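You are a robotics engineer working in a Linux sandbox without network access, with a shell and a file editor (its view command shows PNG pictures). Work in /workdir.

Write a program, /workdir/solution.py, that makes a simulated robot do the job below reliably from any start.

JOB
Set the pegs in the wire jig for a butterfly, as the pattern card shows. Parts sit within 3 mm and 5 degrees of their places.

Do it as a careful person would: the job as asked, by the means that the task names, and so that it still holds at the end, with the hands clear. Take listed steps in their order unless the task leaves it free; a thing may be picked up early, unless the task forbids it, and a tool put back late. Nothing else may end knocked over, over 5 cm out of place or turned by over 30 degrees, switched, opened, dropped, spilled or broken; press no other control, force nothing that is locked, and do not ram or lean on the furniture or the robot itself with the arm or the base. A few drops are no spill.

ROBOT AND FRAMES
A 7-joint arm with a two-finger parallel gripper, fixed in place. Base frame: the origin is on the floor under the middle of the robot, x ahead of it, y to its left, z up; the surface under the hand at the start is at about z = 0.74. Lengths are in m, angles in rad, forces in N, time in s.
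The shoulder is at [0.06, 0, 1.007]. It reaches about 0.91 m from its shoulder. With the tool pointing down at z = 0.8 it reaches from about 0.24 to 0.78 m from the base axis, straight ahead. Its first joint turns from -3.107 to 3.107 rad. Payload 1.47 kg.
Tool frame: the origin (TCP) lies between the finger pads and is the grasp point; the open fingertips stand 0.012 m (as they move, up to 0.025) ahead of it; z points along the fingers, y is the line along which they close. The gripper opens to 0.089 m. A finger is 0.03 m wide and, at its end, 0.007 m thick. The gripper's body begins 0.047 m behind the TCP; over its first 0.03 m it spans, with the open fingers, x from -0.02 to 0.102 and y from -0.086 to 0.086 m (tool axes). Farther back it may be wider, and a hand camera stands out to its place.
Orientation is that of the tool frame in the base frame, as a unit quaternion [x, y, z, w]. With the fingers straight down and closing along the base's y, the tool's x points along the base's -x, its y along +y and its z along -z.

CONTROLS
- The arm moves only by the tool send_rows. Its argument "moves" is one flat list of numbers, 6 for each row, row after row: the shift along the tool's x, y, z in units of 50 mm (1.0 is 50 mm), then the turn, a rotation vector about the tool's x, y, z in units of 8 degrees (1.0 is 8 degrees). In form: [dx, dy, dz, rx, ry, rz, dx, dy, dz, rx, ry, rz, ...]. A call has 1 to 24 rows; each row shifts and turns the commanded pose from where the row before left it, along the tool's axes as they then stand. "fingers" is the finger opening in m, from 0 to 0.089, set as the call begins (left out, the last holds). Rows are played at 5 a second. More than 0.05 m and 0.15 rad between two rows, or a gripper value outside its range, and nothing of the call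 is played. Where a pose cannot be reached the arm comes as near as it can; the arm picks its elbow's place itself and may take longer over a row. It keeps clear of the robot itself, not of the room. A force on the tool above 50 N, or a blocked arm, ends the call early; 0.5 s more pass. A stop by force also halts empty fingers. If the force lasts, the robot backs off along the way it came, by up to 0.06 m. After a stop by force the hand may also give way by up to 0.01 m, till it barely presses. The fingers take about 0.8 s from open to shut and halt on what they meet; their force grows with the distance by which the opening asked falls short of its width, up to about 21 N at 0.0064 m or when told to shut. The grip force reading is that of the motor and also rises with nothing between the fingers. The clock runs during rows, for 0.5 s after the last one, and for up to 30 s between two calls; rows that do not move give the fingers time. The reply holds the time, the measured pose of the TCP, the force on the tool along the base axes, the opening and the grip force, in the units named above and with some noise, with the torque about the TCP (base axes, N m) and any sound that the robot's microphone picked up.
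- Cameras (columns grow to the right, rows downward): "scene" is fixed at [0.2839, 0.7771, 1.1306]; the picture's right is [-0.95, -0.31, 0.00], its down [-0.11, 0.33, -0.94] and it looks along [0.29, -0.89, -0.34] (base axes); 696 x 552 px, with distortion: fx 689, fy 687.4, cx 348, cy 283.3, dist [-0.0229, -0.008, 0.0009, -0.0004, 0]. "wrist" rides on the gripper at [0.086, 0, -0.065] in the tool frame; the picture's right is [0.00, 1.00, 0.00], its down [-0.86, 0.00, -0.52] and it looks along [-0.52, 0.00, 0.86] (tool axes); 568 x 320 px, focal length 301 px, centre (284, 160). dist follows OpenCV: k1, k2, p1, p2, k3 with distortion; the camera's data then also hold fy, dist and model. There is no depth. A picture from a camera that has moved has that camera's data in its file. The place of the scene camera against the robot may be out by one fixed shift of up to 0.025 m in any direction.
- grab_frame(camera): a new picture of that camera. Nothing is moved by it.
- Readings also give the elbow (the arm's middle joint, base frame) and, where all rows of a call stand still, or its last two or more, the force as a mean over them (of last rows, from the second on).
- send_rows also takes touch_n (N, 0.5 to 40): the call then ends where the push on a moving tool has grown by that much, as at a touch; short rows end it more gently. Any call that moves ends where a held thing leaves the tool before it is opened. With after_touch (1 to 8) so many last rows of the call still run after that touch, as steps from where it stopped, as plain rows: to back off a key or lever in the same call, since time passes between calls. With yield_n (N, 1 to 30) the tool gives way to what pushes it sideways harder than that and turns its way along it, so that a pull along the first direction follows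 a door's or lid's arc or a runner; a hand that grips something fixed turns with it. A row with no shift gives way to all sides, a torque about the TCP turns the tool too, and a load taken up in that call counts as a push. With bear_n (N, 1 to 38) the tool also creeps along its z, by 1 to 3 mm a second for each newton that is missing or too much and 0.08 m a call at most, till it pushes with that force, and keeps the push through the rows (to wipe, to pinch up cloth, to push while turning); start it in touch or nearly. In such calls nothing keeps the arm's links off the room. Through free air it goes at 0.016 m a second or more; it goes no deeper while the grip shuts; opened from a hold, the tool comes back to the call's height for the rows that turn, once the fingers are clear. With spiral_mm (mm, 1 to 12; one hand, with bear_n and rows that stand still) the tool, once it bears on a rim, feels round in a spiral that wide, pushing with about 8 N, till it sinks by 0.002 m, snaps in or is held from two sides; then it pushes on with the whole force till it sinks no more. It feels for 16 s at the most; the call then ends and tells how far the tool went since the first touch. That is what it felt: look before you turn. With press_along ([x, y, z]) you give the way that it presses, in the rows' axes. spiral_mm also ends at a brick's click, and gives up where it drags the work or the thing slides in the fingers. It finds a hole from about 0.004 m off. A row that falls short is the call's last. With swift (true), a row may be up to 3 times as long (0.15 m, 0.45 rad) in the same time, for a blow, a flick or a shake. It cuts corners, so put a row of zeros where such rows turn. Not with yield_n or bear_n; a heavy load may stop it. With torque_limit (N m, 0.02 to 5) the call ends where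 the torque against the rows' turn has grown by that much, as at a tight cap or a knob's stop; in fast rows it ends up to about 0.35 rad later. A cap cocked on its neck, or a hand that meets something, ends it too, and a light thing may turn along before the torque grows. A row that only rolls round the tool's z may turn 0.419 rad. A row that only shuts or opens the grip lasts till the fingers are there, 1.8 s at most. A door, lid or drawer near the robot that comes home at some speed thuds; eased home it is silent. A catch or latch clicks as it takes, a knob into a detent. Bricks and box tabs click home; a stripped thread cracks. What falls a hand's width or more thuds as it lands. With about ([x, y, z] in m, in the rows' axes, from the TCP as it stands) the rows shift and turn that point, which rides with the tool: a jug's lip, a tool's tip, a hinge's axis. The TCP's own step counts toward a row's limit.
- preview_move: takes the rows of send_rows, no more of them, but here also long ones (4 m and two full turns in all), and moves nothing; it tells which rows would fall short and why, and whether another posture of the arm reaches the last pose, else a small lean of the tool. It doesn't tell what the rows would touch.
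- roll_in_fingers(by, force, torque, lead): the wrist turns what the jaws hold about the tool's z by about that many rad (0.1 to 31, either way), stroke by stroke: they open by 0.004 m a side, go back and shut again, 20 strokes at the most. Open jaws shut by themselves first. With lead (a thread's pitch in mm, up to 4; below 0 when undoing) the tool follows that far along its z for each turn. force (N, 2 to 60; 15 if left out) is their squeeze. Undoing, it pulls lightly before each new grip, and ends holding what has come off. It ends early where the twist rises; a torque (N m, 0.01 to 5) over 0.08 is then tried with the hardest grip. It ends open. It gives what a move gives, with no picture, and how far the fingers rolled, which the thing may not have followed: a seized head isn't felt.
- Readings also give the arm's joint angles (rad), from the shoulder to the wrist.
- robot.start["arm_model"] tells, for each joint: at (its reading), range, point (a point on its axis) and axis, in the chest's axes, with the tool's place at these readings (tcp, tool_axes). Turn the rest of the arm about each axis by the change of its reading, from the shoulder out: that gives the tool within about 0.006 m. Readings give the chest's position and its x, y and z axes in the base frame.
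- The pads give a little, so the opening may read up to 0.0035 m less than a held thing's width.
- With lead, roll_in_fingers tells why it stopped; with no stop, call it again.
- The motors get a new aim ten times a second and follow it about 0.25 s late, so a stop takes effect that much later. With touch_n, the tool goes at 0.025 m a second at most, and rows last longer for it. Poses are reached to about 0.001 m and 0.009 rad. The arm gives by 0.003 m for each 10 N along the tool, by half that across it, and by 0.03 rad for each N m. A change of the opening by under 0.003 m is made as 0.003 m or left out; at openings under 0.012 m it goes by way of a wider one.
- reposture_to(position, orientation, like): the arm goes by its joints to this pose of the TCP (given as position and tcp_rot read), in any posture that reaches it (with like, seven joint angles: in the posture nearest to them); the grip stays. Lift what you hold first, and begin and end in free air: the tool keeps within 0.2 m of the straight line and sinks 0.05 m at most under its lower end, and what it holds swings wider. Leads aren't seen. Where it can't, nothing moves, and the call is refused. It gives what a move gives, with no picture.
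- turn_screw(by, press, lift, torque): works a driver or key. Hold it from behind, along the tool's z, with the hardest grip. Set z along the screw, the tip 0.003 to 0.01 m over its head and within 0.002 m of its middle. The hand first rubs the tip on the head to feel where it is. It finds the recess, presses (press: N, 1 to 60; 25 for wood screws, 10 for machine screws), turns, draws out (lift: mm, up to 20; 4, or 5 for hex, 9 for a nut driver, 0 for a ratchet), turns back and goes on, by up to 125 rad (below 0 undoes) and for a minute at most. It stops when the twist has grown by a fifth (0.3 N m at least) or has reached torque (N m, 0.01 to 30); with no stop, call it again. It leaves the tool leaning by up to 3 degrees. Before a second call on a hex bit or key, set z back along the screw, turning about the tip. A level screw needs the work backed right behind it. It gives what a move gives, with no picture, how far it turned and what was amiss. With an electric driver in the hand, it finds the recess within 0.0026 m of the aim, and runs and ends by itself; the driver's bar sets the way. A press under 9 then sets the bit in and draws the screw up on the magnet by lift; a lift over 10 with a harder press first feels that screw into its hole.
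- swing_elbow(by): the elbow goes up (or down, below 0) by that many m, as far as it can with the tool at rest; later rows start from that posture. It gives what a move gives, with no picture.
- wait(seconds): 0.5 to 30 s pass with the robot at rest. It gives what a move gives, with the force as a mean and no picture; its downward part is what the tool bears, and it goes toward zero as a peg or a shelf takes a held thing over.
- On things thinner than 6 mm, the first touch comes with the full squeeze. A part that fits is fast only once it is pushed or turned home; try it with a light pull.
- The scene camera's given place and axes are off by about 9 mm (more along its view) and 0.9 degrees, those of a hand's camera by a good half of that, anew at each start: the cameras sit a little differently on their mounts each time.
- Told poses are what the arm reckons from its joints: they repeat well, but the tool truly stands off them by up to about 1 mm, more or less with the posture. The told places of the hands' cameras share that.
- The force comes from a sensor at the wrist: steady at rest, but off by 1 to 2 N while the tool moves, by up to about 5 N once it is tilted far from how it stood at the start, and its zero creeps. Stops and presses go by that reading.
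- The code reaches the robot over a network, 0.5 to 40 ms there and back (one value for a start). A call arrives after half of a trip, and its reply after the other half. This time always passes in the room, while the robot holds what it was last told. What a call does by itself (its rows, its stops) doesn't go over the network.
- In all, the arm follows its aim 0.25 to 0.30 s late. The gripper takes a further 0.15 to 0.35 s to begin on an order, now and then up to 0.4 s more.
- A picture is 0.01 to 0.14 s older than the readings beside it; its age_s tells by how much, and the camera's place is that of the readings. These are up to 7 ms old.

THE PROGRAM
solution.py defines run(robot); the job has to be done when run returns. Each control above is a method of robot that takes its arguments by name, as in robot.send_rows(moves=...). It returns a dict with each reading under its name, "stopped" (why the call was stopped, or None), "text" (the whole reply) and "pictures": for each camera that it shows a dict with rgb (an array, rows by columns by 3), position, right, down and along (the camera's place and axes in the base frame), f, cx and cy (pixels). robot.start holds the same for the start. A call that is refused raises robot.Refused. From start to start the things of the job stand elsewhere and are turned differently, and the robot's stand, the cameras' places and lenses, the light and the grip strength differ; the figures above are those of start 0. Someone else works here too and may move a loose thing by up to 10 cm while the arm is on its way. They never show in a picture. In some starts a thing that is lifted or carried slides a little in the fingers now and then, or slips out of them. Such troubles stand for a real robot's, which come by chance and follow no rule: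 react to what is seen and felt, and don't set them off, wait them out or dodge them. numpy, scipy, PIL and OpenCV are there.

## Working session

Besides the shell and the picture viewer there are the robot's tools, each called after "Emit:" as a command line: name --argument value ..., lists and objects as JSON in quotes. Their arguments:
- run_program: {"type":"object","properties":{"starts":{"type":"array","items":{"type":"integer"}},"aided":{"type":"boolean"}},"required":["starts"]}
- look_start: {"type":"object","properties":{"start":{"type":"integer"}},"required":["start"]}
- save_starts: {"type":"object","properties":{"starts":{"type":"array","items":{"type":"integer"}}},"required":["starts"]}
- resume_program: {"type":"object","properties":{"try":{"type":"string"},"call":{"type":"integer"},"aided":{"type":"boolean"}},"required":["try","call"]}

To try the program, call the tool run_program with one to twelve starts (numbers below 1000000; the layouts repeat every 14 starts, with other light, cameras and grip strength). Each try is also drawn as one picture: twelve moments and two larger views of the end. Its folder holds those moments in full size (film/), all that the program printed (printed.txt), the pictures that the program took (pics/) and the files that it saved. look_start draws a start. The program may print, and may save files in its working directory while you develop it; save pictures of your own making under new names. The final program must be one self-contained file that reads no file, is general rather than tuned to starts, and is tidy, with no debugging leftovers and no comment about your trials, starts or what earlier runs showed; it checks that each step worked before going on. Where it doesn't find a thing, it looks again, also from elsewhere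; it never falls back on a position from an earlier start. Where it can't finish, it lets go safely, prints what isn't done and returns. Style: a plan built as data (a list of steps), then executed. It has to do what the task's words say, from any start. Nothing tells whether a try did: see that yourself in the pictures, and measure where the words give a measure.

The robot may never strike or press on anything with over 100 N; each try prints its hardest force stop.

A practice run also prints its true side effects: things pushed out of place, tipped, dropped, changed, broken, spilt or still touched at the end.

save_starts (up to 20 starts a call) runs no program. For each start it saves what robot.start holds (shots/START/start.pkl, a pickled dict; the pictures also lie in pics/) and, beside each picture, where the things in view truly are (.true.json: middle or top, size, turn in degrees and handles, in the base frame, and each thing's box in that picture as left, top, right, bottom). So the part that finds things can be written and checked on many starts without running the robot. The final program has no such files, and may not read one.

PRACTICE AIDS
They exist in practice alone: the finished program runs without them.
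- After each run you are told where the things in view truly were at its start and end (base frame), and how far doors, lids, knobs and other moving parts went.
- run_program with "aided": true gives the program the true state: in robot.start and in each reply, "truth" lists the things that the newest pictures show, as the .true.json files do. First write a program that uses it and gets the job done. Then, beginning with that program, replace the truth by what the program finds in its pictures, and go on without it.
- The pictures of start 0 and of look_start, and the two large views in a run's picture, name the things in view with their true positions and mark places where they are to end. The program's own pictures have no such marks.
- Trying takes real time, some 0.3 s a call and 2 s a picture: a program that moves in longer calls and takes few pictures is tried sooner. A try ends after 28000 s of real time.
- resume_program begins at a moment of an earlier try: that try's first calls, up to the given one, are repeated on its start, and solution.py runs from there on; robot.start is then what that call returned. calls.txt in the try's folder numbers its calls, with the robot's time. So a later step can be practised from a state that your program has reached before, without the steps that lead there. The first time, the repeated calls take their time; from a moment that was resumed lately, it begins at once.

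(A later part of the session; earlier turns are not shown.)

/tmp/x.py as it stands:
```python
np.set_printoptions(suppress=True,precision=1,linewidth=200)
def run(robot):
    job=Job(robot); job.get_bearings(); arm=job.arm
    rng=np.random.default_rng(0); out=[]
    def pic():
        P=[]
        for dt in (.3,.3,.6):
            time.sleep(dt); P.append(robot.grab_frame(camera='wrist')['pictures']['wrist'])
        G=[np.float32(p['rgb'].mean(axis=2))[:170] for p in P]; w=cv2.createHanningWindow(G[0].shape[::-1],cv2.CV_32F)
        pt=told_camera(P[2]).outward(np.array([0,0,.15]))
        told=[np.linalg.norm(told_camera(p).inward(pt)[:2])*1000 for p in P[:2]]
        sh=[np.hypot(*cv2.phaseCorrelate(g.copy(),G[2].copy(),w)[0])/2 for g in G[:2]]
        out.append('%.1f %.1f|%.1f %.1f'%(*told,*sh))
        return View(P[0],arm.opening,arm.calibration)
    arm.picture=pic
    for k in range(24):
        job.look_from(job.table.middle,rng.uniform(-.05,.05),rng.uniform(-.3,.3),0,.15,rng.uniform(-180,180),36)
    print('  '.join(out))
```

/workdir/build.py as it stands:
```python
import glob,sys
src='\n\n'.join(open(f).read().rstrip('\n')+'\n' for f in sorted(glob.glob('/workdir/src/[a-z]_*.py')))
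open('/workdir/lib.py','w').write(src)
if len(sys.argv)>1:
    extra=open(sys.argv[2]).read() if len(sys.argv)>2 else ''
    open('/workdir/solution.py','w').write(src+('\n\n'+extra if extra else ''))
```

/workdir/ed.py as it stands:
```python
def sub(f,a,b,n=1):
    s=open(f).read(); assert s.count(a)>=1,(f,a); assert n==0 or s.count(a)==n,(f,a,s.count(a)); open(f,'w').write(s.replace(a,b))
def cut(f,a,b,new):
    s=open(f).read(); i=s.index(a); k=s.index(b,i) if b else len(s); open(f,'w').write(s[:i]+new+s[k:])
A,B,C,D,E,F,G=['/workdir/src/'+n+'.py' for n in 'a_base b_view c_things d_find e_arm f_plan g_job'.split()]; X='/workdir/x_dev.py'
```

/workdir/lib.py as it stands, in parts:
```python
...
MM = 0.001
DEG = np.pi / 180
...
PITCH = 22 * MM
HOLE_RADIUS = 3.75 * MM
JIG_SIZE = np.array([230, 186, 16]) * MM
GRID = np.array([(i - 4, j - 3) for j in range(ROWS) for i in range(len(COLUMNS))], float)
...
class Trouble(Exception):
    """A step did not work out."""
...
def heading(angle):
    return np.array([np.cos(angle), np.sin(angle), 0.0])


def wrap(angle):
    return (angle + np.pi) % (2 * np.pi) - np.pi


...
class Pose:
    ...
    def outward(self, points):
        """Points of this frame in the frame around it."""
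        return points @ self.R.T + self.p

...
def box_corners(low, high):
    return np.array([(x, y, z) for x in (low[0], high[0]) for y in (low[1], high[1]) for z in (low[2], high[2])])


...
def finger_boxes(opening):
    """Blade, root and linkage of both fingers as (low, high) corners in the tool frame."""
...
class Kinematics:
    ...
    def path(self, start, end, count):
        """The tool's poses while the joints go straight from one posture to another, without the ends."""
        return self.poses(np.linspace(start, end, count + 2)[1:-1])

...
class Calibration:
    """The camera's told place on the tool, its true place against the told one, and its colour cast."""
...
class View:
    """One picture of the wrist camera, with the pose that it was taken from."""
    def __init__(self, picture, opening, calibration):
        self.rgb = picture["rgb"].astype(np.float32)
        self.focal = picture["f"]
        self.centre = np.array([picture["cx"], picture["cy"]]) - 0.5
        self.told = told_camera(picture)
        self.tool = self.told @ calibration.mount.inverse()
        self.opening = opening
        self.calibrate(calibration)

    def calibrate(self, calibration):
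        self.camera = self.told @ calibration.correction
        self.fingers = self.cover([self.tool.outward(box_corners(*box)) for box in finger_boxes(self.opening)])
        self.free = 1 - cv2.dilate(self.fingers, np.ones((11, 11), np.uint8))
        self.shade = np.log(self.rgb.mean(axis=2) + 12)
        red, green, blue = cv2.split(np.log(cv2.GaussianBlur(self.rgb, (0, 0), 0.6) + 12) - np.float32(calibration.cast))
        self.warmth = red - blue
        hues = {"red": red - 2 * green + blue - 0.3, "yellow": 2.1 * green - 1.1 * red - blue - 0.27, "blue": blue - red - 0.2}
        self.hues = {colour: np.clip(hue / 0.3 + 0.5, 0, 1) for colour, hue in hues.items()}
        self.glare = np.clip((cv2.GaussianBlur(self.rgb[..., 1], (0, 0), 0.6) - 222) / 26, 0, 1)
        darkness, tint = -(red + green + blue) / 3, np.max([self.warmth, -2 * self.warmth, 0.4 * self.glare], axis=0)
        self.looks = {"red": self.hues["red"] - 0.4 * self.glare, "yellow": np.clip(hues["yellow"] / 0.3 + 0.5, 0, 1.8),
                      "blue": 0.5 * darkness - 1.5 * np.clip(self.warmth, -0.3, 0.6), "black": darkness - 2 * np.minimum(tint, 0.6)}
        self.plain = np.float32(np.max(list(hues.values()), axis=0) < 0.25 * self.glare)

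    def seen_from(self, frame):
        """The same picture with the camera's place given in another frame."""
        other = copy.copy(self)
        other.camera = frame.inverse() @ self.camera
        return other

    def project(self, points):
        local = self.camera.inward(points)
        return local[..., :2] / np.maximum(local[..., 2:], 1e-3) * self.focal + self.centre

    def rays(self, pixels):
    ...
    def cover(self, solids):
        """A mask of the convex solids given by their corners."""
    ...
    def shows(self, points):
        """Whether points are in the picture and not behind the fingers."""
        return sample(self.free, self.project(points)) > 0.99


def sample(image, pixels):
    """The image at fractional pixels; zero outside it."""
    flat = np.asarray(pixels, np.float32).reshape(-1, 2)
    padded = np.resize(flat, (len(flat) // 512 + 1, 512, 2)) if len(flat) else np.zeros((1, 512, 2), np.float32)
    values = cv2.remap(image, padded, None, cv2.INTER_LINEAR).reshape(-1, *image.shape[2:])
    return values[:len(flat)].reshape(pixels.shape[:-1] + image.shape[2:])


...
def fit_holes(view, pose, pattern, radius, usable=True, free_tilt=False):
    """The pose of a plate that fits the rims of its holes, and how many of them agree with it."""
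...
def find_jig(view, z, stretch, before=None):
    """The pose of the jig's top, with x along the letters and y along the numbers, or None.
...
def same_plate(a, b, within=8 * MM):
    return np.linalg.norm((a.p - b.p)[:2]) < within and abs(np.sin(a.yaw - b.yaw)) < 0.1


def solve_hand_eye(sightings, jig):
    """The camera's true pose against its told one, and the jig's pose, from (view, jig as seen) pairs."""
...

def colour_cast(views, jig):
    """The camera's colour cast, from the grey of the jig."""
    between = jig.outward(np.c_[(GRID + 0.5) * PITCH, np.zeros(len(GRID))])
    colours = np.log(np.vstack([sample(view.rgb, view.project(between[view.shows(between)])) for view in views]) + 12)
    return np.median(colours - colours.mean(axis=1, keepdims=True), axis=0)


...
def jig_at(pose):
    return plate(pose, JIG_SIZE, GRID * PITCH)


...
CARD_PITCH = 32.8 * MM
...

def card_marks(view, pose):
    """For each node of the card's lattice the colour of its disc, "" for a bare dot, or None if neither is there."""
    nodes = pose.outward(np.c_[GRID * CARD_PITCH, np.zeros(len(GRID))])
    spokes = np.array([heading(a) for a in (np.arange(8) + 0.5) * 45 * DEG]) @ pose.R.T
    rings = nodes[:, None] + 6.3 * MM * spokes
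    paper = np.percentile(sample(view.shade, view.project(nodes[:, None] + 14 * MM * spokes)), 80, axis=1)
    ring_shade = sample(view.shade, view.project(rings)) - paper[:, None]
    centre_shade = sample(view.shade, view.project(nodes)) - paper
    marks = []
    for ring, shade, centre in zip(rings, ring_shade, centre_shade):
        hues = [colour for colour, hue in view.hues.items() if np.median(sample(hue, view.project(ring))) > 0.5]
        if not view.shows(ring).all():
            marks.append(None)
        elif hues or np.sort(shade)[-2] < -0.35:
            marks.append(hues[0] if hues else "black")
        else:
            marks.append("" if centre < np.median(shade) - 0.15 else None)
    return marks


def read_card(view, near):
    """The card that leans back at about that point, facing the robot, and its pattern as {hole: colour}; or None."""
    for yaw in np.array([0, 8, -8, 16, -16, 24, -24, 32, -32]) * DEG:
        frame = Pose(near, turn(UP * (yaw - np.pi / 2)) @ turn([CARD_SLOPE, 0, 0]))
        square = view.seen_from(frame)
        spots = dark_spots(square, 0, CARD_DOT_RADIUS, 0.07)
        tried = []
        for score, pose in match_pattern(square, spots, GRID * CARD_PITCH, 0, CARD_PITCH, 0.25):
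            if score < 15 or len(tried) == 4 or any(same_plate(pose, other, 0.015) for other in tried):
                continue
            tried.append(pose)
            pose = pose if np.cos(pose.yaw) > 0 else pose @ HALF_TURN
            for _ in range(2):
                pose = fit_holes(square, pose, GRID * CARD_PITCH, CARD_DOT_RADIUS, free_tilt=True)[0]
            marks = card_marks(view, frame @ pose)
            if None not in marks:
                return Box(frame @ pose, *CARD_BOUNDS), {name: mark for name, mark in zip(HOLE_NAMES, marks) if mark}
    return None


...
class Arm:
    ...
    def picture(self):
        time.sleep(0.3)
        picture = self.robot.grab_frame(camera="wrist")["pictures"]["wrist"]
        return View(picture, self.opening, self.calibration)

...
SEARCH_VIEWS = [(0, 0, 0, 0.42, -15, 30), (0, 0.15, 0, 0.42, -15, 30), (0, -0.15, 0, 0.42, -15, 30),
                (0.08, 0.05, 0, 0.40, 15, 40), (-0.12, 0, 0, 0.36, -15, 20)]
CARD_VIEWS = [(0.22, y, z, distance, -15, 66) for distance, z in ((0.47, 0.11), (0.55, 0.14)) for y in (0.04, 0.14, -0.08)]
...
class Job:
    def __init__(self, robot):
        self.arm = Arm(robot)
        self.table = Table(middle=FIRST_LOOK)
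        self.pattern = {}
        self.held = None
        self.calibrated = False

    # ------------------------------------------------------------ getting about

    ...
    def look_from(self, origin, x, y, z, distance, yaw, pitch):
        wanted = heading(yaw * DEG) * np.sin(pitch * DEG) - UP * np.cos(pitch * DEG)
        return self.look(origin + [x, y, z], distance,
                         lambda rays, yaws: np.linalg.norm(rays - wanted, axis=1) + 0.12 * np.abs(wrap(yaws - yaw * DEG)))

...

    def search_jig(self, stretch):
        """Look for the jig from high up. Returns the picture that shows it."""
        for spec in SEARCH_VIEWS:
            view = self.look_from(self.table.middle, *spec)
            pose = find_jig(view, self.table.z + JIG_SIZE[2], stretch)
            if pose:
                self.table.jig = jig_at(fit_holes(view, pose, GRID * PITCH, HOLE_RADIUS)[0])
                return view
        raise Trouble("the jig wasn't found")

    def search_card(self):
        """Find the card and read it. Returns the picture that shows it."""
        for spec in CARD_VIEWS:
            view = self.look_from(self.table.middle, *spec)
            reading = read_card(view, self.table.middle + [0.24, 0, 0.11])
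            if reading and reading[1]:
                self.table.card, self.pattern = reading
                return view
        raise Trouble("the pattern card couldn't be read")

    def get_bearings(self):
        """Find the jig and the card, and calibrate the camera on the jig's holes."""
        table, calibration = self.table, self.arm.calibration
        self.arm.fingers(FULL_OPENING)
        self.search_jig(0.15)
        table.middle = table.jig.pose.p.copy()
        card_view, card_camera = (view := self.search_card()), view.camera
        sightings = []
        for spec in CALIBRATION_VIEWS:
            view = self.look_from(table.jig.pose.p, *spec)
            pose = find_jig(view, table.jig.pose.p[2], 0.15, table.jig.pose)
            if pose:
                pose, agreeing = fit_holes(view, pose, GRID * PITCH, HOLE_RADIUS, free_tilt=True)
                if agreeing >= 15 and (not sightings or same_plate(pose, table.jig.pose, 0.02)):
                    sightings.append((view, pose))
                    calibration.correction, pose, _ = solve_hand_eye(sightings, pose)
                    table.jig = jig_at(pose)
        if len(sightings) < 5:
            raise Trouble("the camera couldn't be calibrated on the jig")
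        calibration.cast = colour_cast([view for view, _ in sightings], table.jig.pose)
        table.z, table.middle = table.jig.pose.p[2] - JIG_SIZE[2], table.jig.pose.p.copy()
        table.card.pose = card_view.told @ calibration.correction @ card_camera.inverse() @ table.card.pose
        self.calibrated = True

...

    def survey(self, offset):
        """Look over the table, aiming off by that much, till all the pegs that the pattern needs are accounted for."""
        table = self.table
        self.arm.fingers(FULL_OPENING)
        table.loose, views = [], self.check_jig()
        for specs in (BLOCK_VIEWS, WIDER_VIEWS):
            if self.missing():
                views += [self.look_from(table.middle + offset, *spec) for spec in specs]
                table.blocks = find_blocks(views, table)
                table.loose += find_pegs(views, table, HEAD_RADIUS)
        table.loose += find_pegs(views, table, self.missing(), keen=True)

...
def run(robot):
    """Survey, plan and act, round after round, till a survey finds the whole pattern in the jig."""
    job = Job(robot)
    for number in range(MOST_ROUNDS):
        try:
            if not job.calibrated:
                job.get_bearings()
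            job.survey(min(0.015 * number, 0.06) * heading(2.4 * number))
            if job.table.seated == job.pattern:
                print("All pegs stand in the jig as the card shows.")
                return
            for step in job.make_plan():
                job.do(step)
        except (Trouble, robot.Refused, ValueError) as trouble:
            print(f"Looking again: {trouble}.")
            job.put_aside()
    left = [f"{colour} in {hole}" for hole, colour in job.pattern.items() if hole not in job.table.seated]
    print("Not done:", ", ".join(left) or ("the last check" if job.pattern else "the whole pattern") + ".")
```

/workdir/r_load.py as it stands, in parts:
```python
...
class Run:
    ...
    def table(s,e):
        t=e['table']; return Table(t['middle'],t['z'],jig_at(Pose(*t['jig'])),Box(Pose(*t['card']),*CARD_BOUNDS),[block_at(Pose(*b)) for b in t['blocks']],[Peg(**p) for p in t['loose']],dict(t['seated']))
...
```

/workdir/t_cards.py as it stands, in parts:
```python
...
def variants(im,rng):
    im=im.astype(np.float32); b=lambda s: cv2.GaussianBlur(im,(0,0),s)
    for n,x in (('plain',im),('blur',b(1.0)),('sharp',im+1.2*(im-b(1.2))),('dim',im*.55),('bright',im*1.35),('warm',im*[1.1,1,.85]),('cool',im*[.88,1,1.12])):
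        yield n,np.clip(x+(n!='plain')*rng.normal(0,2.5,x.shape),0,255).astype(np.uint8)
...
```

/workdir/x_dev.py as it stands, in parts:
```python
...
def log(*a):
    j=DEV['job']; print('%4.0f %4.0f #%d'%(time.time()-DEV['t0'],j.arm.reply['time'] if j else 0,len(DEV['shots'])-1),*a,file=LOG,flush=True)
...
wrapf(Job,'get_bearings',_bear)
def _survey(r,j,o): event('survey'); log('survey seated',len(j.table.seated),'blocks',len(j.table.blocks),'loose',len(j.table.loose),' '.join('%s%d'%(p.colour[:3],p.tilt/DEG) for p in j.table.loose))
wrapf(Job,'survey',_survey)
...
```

```bash
cd /workdir && grep -n "calibrate(" src/[a-g]_*.py x_dev.py t_survey.py t_load.py; python3 - <<'E'
from ed import *
cut(B,"        self.opening = opening\n","    def seen_from",'''        self.camera = self.told @ calibration.correction
        self.fingers = self.cover([self.tool.outward(box_corners(*box)) for box in finger_boxes(opening)])
        self.free = 1 - cv2.dilate(self.fingers, np.ones((11, 11), np.uint8))
        self.shade = np.log(self.rgb.mean(axis=2) + 12)
        self.balance(calibration.cast)

    def balance(self, cast):
        """Work out how much each pixel looks like each kind of peg, with that colour cast taken off."""
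        smooth = cv2.GaussianBlur(self.rgb, (0, 0), 0.6)
        red, green, blue = cv2.split(np.log(smooth + 12) - np.float32(cast))
        self.warmth = red - blue
        hues = {"red": np.minimum(red - 2 * green + blue - 0.3, self.warmth),
                "yellow": 2.1 * green - 1.1 * red - blue - 0.27,
                "blue": -self.warmth - 0.2}
        self.hues = {colour: np.clip(hue / 0.3 + 0.5, 0, 1) for colour, hue in hues.items()}
        self.glare = np.clip((smooth[..., 1] - 222) / 26, 0, 1)
        darkness, tint = -(red + green + blue) / 3, np.max([self.warmth, -2 * self.warmth, 0.4 * self.glare], axis=0)
        self.looks = {"red": self.hues["red"] - 0.4 * self.glare,
                      "yellow": np.clip(hues["yellow"] / 0.3 + 0.5, 0, 1.8),
                      "blue": 0.5 * darkness - 1.5 * np.clip(self.warmth, -0.3, 0.6),
                      "black": darkness - 2 * np.minimum(tint, 0.6)}
        self.plain = np.float32(np.max(list(hues.values()), axis=0) < 0.25 * self.glare)

''')
cut(B,"def colour_cast(",None,'''def colour_cast(views, pose, pitch):
    """The camera's colour cast, from the grey between the nodes of the jig's or the card's lattice."""
    between = pose.outward(np.c_[(GRID + 0.5) * pitch, np.zeros(len(GRID))])
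    colours = np.log(np.vstack([sample(view.rgb, view.project(between[view.shows(between)])) for view in views]) + 12)
    return np.median(colours - colours.mean(axis=1, keepdims=True), axis=0)
''')
sub(G,"colour_cast([view for view, _ in sightings], table.jig.pose)","colour_cast([view for view, _ in sightings], table.jig.pose, PITCH)")
cut(D,"def card_marks(","def read_card",'''def card_marks(view, pose):
    """For each node of the card's lattice the colour of its disc, "" for a bare dot, or None if neither is there."""
    nodes = pose.outward(np.c_[GRID * CARD_PITCH, np.zeros(len(GRID))])
    spokes = np.array([heading(a) for a in (np.arange(8) + 0.5) * 45 * DEG]) @ pose.R.T
    rings = nodes[:, None] + 6.3 * MM * spokes
    if not view.shows(rings).all():
        return [None] * len(nodes)
    view.balance(colour_cast([view], pose, CARD_PITCH))
    paper = np.percentile(sample(view.shade, view.project(nodes[:, None] + 14 * MM * spokes)), 80, axis=1)
    ring_shade = sample(view.shade, view.project(rings)) - paper[:, None]
    centre_shade = sample(view.shade, view.project(nodes)) - paper
    marks = []
    for ring, shade, centre in zip(rings, ring_shade, centre_shade):
        strength, colour = max((np.median(sample(hue, view.project(ring))), name) for name, hue in view.hues.items())
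        if strength > 0.99:
            marks.append(colour)
        elif np.sort(shade)[-2] < -0.35:
            marks.append("black")
        else:
            marks.append("" if centre < np.median(shade) - 0.15 else None)
    return marks


''')
cut(G,"    def search_jig(","    def get_bearings",'''    def search_jig(self, stretch):
        """Look for the jig from high up. Returns the picture that shows it."""
        for spec in SEARCH_VIEWS:
            view = self.look_from(self.table.middle + self.aside, *spec)
            pose = find_jig(view, self.table.z + JIG_SIZE[2], stretch)
            if pose:
                self.table.jig = jig_at(fit_holes(view, pose, GRID * PITCH, HOLE_RADIUS)[0])
                return view
        raise Trouble("the jig wasn't found")

    def search_card(self):
        """Find the card and read it till two readings agree. Returns the last picture."""
        readings = []
        for spec in CARD_VIEWS:
            view = self.look_from(self.table.middle + self.aside, *spec)
            if found := read_card(view, self.table.middle + [0.24, 0, 0.11]):
                self.table.card, pattern = found
                if pattern and pattern in readings:
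                    self.pattern = pattern
                    return view
                readings.append(pattern)
        raise Trouble("the pattern card couldn't be read")

''')
sub(G,"        self.calibrated = False\n","        self.calibrated = False\n        self.aside = np.zeros(3)\n")
sub(G,'''    def survey(self, offset):
        """Look over the table, aiming off by that much, till all the pegs that the pattern needs are accounted for."""''','''    def survey(self):
        """Look over the table till all the pegs that the pattern needs are accounted for."""''')
sub(G,"self.look_from(table.middle + offset, *spec)","self.look_from(table.middle + self.aside, *spec)")
sub(G,'''        try:
            if not job.calibrated:''','''        job.aside = min(0.015 * number, 0.06) * heading(2.4 * number)
        try:
            if not job.calibrated:''')
sub(G,"job.survey(min(0.015 * number, 0.06) * heading(2.4 * number))","job.survey()")
sub(G,'''    """Survey, plan and act, round after round, till a survey finds the whole pattern in the jig."""''','''    """Survey, plan and act till a survey finds the whole pattern in the jig. Each round looks from new places."""''')
sub(X,"def _survey(r,j,o):","def _survey(r,j):")
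E
python3 build.py; sed -i "s/('cool',im\*\[.88,1,1.12\])/('cool',im*[.85,1,1.15]),('green',im*[.9,1.08,.9]),('pale',.6*im+.4*im.mean(axis=2,keepdims=True))/" t_cards.py; time timeout 570 python3 t_cards.py | cut -c1-250
```

```text
src/b_view.py:26:        self.calibrate(calibration)
src/b_view.py:28:    def calibrate(self, calibration):
017_start21 (1, 1, ['1:pale:none'])
021_start15 (1, 1, ['1:pale:none'])
022_start37 (1, 1, ['1:pale:none'])
026_start122 (1, 1, ['1:pale:none'])
027_start105 (1, 1, ['1:pale:none'])
027_start123 (1, 1, ['1:pale:none'])
027_start142 (1, 2, [])
027_start144 (1, 1, ['1:pale:none'])
027_start145 (1, 1, ['1:pale:none'])
027_start147 (1, 6, [])
027_start148 (1, 1, ['1:pale:none'])
032_start105 (1, 1, ['1:pale:none'])
032_start160 (1, 1, ['1:pale:none'])
032_start161 (1, 1, ['1:pale:none'])
035_start169 (1, 1, ['1:pale:none'])
035_start170 (1, 2, [])
035_start171 (1, 6, [])
48
real	3m30.200s
user	6m30.633s
sys	0m18.761s
```

```bash
cd /workdir && python3 - <<'E'
from ed import *
sub(D,"if strength > 0.99:","if strength > 0.6:")
E
python3 build.py x /tmp/x.py; time timeout 570 python3 t_cards.py | cut -c1-250
```

```text
027_start142 (1, 2, [])
027_start147 (1, 6, [])
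035_start170 (1, 2, [])
035_start171 (1, 6, [])
48
real	3m5.297s
user	5m36.850s
sys	0m18.189s
```

Emit:
run_program --starts '[171]' --aided true

```text
start 171: the program ran to its end; ended at 224 s after 209 calls; force stops 0; side effects: none; picture: runs/037_start171/film.png
truly, at the start (base frame, m): wire jig middle [0.608, 0.03, 0.748], turned -90.0 degrees; yellow jig peg middle [0.522, 0.27, 0.755], turned 99.0 degrees; yellow jig peg middle [0.673, -0.17, 0.755], turned -122.0 degrees; blue jig peg middle [0.512, -0.249, 0.755], turned -169.0 degrees; blue jig peg middle [0.641, 0.175, 0.755], turned -167.0 degrees; red jig peg middle [0.558, 0.365, 0.763], turned -90.0 degrees; red jig peg middle [0.671, -0.245, 0.748], turned 76.0 degrees; red jig peg middle [0.521, 0.214, 0.755], turned 88.0 degrees; red jig peg middle [0.628, -0.243, 0.763], turned -95.0 degrees; black jig peg middle [0.664, 0.302, 0.755], turned 41.0 degrees; black jig peg middle [0.512, -0.16, 0.755], turned -67.0 degrees; black jig peg middle [0.678, 0.227, 0.745], turned -88.0 degrees; black jig peg middle [0.665, -0.297, 0.745], turned -89.0 degrees; black jig peg middle [0.513, 0.331, 0.755], turned 79.0 degrees; black jig peg middle [0.534, -0.12, 0.755], turned -81.0 degrees; dark peg block middle [0.6, -0.24, 0.749], turned -95.0 degrees
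truly, at the end (base frame, m): wire jig middle [0.608, 0.03, 0.748], turned -90.0 degrees; yellow jig peg middle [0.522, 0.27, 0.755], turned 99.0 degrees; yellow jig peg middle [0.673, -0.17, 0.755], turned -122.0 degrees; blue jig peg middle [0.512, -0.249, 0.755], turned -169.0 degrees; blue jig peg middle [0.641, 0.175, 0.755], turned -167.0 degrees; red jig peg middle [0.558, 0.365, 0.763], turned -90.0 degrees; red jig peg middle [0.671, -0.245, 0.748], turned 76.0 degrees; red jig peg middle [0.521, 0.214, 0.755], turned 88.0 degrees; red jig peg middle [0.628, -0.243, 0.763], turned -95.0 degrees; black jig peg middle [0.664, 0.302, 0.755], turned 41.0 degrees; black jig peg middle [0.512, -0.16, 0.755], turned -67.0 degrees; black jig peg middle [0.678, 0.227, 0.745], turned -88.0 degrees; black jig peg middle [0.665, -0.297, 0.745], turned -89.0 degrees; black jig peg middle [0.513, 0.331, 0.755], turned 79.0 degrees; black jig peg middle [0.534, -0.12, 0.755], turned -81.0 degrees; pale peg block middle [0.588, 0.29, 0.749], turned -90.0 degrees
0.1 0.1|0.0 0.0  0.2 0.1|0.2 0.1  0.0 0.1|0.1 0.0  0.0 0.0|0.1 0.0  0.1 0.1|0.2 0.1  0.1 0.1|0.1 0.0  0.1 0.1|0.2 0.1  0.2 0.2|0.2 0.1  0.1 0.1|0.1 0.0  0.0 0.1|0.0 0.0  0.1 0.1|0.1 0.0  0.1 0.1|0.0 0.0  0.2 0.1|0.1 0.1  0.1 0.0|0.1 0.1  0.0 0.0|0.0 0.0  0.0 0.0|0.1 0.0  0.1 0.1|0.0 0.0  0.1 0.1|0.2 0.0  0.1 0.0|0.1 0.1  0.1 0.1|0.0 0.1  0.1 0.1|0.1 0.1  0.1 0.1|0.1 0.0  0.0 0.0|0.1 0.1  0.1 0.1|0.1 0.0
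```

```bash
cd /workdir; grep -h inspect runs/0{21,22,26,27,32,35}*/log.txt | python3 -c "
import sys,re
n=0
for l in sys.stdin:
    m=re.search(r'tilt (\d+)/(\d+)',l)
    if m:
        n+=1
        if abs(int(m[1])-int(m[2]))>15: print(l.strip()[:140])
print(n)"; cat > t_cals.py <<'E'
from t_cards import *
import lib
def one(d):
    r=Run(d.split('/')[1]); C0=r.C; out=[]
    js=[k for k,s in enumerate(r.shots) if 'search_jig' in s.get('who',[])][:1]
    ks=[k for k,s in enumerate(r.shots) if s['who'][-3]=='get_bearings']
    ims={k:dict(variants(cv2.imread(r.files[k])[:,:,::-1],np.random.default_rng(k))) for k in js+ks}
    for n in ('plain','blur','sharp','dim','bright'):
        C=Calibration(C0.mount); V=lambda k: View(dict(r.shots[k]['pic'],rgb=ims[k][n]),r.shots[k]['w'],C)
        v=V(js[0]); jig=find_jig(v,.756,.15)
        if jig is None: out.append(n+':nojig'); continue
        jig=fit_holes(v,jig,GRID*PITCH,HOLE_RADIUS)[0]; S=[]
        for k in ks:
            v=V(k); pose=find_jig(v,jig.p[2],.15,jig)
            if pose:
                pose,a=fit_holes(v,pose,GRID*PITCH,HOLE_RADIUS,free_tilt=True)
                if a>=15 and (not S or same_plate(pose,jig,.02)):
                    S.append((v,pose)); C.correction,jig,rms=solve_hand_eye(S,pose)
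        T=[t for t in r.shots[0]['truth'] if t['name']=='wire jig'][0]
        e=np.linalg.norm(C.correction.p-C0.correction.p)*1000; dy=abs(wrap(jig.yaw-T['yaw']*DEG))/DEG; dp=np.linalg.norm(jig.p[:2]-T['centre'][:2])*1000
        if len(S)<7 or e>.7 or dy>1.5 or dp>2.5: out.append('%s:n%d e%.1f yaw%.0f p%.1f'%(n,len(S),e,dy,dp))
    return d,out
if __name__=='__main__':
    ds=sorted(d for d in glob.glob('runs/0[1-9]*') if os.path.exists(d+'/data.pkl') and int(d[5:8]) in (21,22,26,27,32,35))
    with Pool(2) as p:
        for d,o in p.imap(one,ds):
            if o: print(d[5:],o,flush=True)
    print(len(ds))
E
time timeout 570 python3 t_cals.py
```

```text
586  636 #93 inspect red [ 669. -136.  750.] t180 moved [ 4.5 -3.7 -9.7] err [-85.6  45.3   6.9] tilt 180/90 s0.48
886 1099 #178 inspect yellow [796. 173. 758.] t90 moved [ 1.  -2.5  0.3] err [125.2 -67.7  -4.9] tilt 90/0 s0.63
527  537 #79 inspect red [617. 225. 760.] t0 moved [ 0.7 -0.1  0.3] err [ 58.4 -71.1   6.6] tilt 0/90 s0.48
263  370 #50 inspect red [ 710. -401.  760.] t0 moved [ 0.7 -0.1 -0.4] err [-50.8  79.9   6.5] tilt 0/90 s0.49
481  538 #70 inspect red [ 628. -244.  768.] t90 moved [ 0.1 -0.8 -0.4] err [-4.5  0.6  4.6] tilt 90/0 s0.71
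792
026_start101 ['bright:nojig']
027_start142 ['plain:n4 e0.9 yaw0 p0.9', 'blur:n4 e2.0 yaw1 p0.9', 'sharp:n4 e0.8 yaw0 p0.9', 'dim:n4 e1.0 yaw0 p0.9', 'bright:n4 e1.0 yaw0 p0.9']
027_start145 ['bright:nojig']
035_start168 ['bright:nojig']
real	9m30.020s
user	0m0.711s
sys	0m0.076s
```

```bash
cd /workdir && python3 build.py && cat > t_lint.py <<'E'
import ast,sys,collections
src=open(sys.argv[1]).read(); t=ast.parse(src)
used=collections.Counter(n.id for n in ast.walk(t) if isinstance(n,ast.Name) and isinstance(n.ctx,ast.Load))
attrs=collections.Counter(n.attr for n in ast.walk(t) if isinstance(n,ast.Attribute) and isinstance(n.ctx,ast.Load))
for n in ast.walk(t):
    if isinstance(n,(ast.FunctionDef,ast.ClassDef)) and not used[n.name] and not attrs[n.name] and not n.name.startswith('__'): print('unused def',n.name)
    if isinstance(n,(ast.Import,ast.ImportFrom)):
        for a in n.names:
            if not used[a.asname or a.name]: print('unused import',a.name)
    if isinstance(n,ast.Attribute) and isinstance(n.ctx,ast.Store) and not attrs[n.attr]: print('unused attr',n.attr)
    if isinstance(n,ast.FunctionDef):
        L={x.id for x in ast.walk(n) if isinstance(x,ast.Name) and isinstance(x.ctx,ast.Load)}
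        for x in ast.walk(n):
            if isinstance(x,ast.Name) and isinstance(x.ctx,ast.Store) and x.id not in L and x.id!='_': print('unused local',n.name,x.id)
        for a in n.args.args:
            if a.arg not in L and a.arg!='self': print('unused arg',n.name,a.arg)
for n in t.body:
    if isinstance(n,ast.Assign):
        for x in ast.walk(n.targets[0]):
            if isinstance(x,ast.Name) and not used[x.id]: print('unused const',x.id)
print([ (i+1,len(l)) for i,l in enumerate(src.split('\n')) if len(l)>120])
E
python3 t_lint.py lib.py; awk 'length>120 {print FILENAME":"FNR": "$0}' src/[a-g]_*.py
```

```text
unused def run
unused def force
[(319, 121), (393, 125), (645, 128), (743, 132), (746, 123), (761, 121), (815, 123), (902, 135), (909, 121), (1027, 125), (1070, 127), (1141, 132), (1189, 133), (1190, 129), (1221, 123), (1222, 130), (1235, 131), (1285, 122), (1292, 123), (1293, 125), (1294, 123), (1297, 125), (1350, 131), (1352, 126), (1361, 122), (1416, 124), (1433, 131), (1437, 123), (1462, 129), (1469, 121), (1573, 126), (1602, 124), (1605, 130), (1633, 127), (1634, 134)]
src/b_view.py:76:                 cv2.fillConvexPoly(mask, cv2.convexHull(np.rint(self.project(corners) * 8).astype(np.int32)), 1, shift=3)
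src/b_view.py:150:     centres = view.camera.p + (np.c_[shift.real, shift.imag, np.full(len(shift), z)] - view.camera.p) / np.abs(spin)[:, None]
src/c_things.py:143:         self.seated = {hole: colour for hole, colour in self.seated.items() if self.seat(hole, colour).distance(peg.middle) > 0}
src/d_find.py:78:         spots = np.vstack([dark_spots(view, z, HOLE_RADIUS, 0.12)] + [peg_blobs(view, colour, z + 0.008) for colour in HEAD_RADIUS])
src/d_find.py:81:             guesses += [(score, pose, view) for score, pose in match_pattern(view, spots, BLOCK_HOLES, z, span, 0.02)[:20]]
src/d_find.py:96:     return step + np.maximum(sample(view.glare, inside) - sample(view.glare, outside), 0) if colour == "yellow" else step
src/d_find.py:150:             rows.append(np.stack([((view.project(points + m) - pixels) * normals).sum(axis=1) / 0.01 for m in motions], 1))
src/d_find.py:237:         points = points[:, (table.card.distance(points[0]) > 5 * MM) & (np.abs(points[1] - table.middle) < [0.35, 0.6, 1]).all(axis=1)]
src/d_find.py:244:             watching = sorted((view for view in views if table.in_sight(view, near)), key=lambda view: -view.scale(near))
src/e_arm.py:83:         self.reply = self.robot.send_rows(moves=[0.0] * 6 * rows, bear_n=4, press_along=(-self.aim.R[2]).tolist(), **options)
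src/f_plan.py:40:     free = (points[..., 2].min(axis=1) > table.z + CRUISE - slack) & (clearance(poses, opening, table, card) > 20 * MM - slack)
src/f_plan.py:111:     return [(3 + 3 * abs(peg.axis[0]) + abs(shift) / (12 * MM), replace(peg, middle=np.array([shift, -(y.max() + y.min()) / 2, z])))
src/f_plan.py:159:     costs = np.array([lean_cost(pose.R) for pose in poses]) + 1.5 * np.maximum(1 - room / (7 * MM), 0) ** 2 + 0.2 * (1 - room / 0.02)
src/f_plan.py:160:     costs += [3 * sum(np.linalg.norm(pose.p - other.p) < 0.015 and np.trace(pose.R.T @ other.R) > 2.85 for other in table.failed)
src/f_plan.py:191:         places, place_joints, place_costs = rate_poses(kinematics, goal, held, grip_width(held) + GRIP_PLAY, table, others)
src/f_plan.py:192:         costs = pick_costs[:, None] + PLACING_WEIGHT * place_costs + 0.1 * np.abs(pick_joints[:, None] - place_joints).max(axis=2)
src/f_plan.py:205:     costs = np.maximum(0.07 - room, 0) * 20 + np.linalg.norm(spots - near, axis=1) + [0.2 * table.failures(spot) for spot in spots]
src/g_job.py:3: VIEW_YAWS, VIEW_LEANS = (angles.ravel() * DEG for angles in np.meshgrid(np.arange(-180, 180, 15), np.arange(-60, 41, 10)))
src/g_job.py:10: CARD_VIEWS = [(0.22, y, z, distance, -15, 66) for distance, z in ((0.47, 0.11), (0.55, 0.14)) for y in (0.04, 0.14, -0.08)]
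src/g_job.py:11: CALIBRATION_VIEWS = [(0, 0, 0, 0.26, -15, 30), (0, 0, 0, 0.19, -15, 55), (0, 0, 0, 0.20, -90, 20), (0, 0, 0, 0.17, -135, 30),
src/g_job.py:12:                      (0, 0, 0, 0.21, 180, -15), (0, 0, 0, 0.20, 180, 10), (0, 0, 0, 0.21, 90, 30), (0, 0, 0, 0.17, 30, 30)]
src/g_job.py:15:                for x, y, distance, yaw, pitch in ((0, 0.26, 0.28, -15, 30), (0, 0.23, 0.26, 90, 25), (0, 0.27, 0.28, 180, 0),
src/g_job.py:68:             poses = [aloft(Pose(target - distance * rays[i] - axes[i] @ mount.p, axes[i]), self.arm.opening, self.held, self.table)
src/g_job.py:70:             usable = self.arm.kinematics.solve(poses)[1] & in_free_air(poses, self.arm.opening, self.held, self.table, 1 * MM)
src/g_job.py:79:                          lambda rays, yaws: np.linalg.norm(rays - wanted, axis=1) + 0.12 * np.abs(wrap(yaws - yaw * DEG)))
src/g_job.py:134:         if agreeing < max(8, view.shows(table.jig.hole_points()).sum() / 4) or not same_plate(pose, table.jig.pose, 4 * MM):
src/g_job.py:151:         table.seated = {hole: colour for hole, colour in self.pattern.items() if is_seated(table.seat(hole, colour), views, table)}
src/g_job.py:155:         """The colours of which too few pegs are known; a peg that has given trouble may be a mistake and doesn't count."""
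src/g_job.py:180:             return (3 * hidden + np.abs(rays[:, 2] + np.cos(36 * DEG)) * 3 + 0.05 * np.abs(wrap(yaws - self.arm.aim.yaw - np.pi))
src/g_job.py:187:             if wider[1] > score + 0.05 and not any(wider[0].overlaps(other) for other in table.pegs if other is not peg):
src/g_job.py:291:             self.lower(replace(seat, middle=seat.middle + aside * unit(np.cross(carry.place.R[:, 1], UP))), carry, PIN_LENGTH)
src/g_job.py:320:         middle, lowest = arm.aim.outward(self.held.middle), arm.aim.outward(body_points(arm.opening, self.held))[:, 2].min()
src/g_job.py:323:         usable = arm.kinematics.solve(low)[1] & (clearance(low, arm.opening + GRIP_PLAY, table, table.boxes, table.pegs) > 3 * MM)
src/g_job.py:351:         holes = sorted(set(self.pattern) - set(table.seated), key=lambda hole: (np.hypot(*GRID[HOLE_NAMES.index(hole)]), hole))
src/g_job.py:352:         for peg in sorted(table.loose, key=lambda peg: (table.failures(peg.middle), table.jig.distance(peg.middle) > 0.03, peg.tilt)):
```

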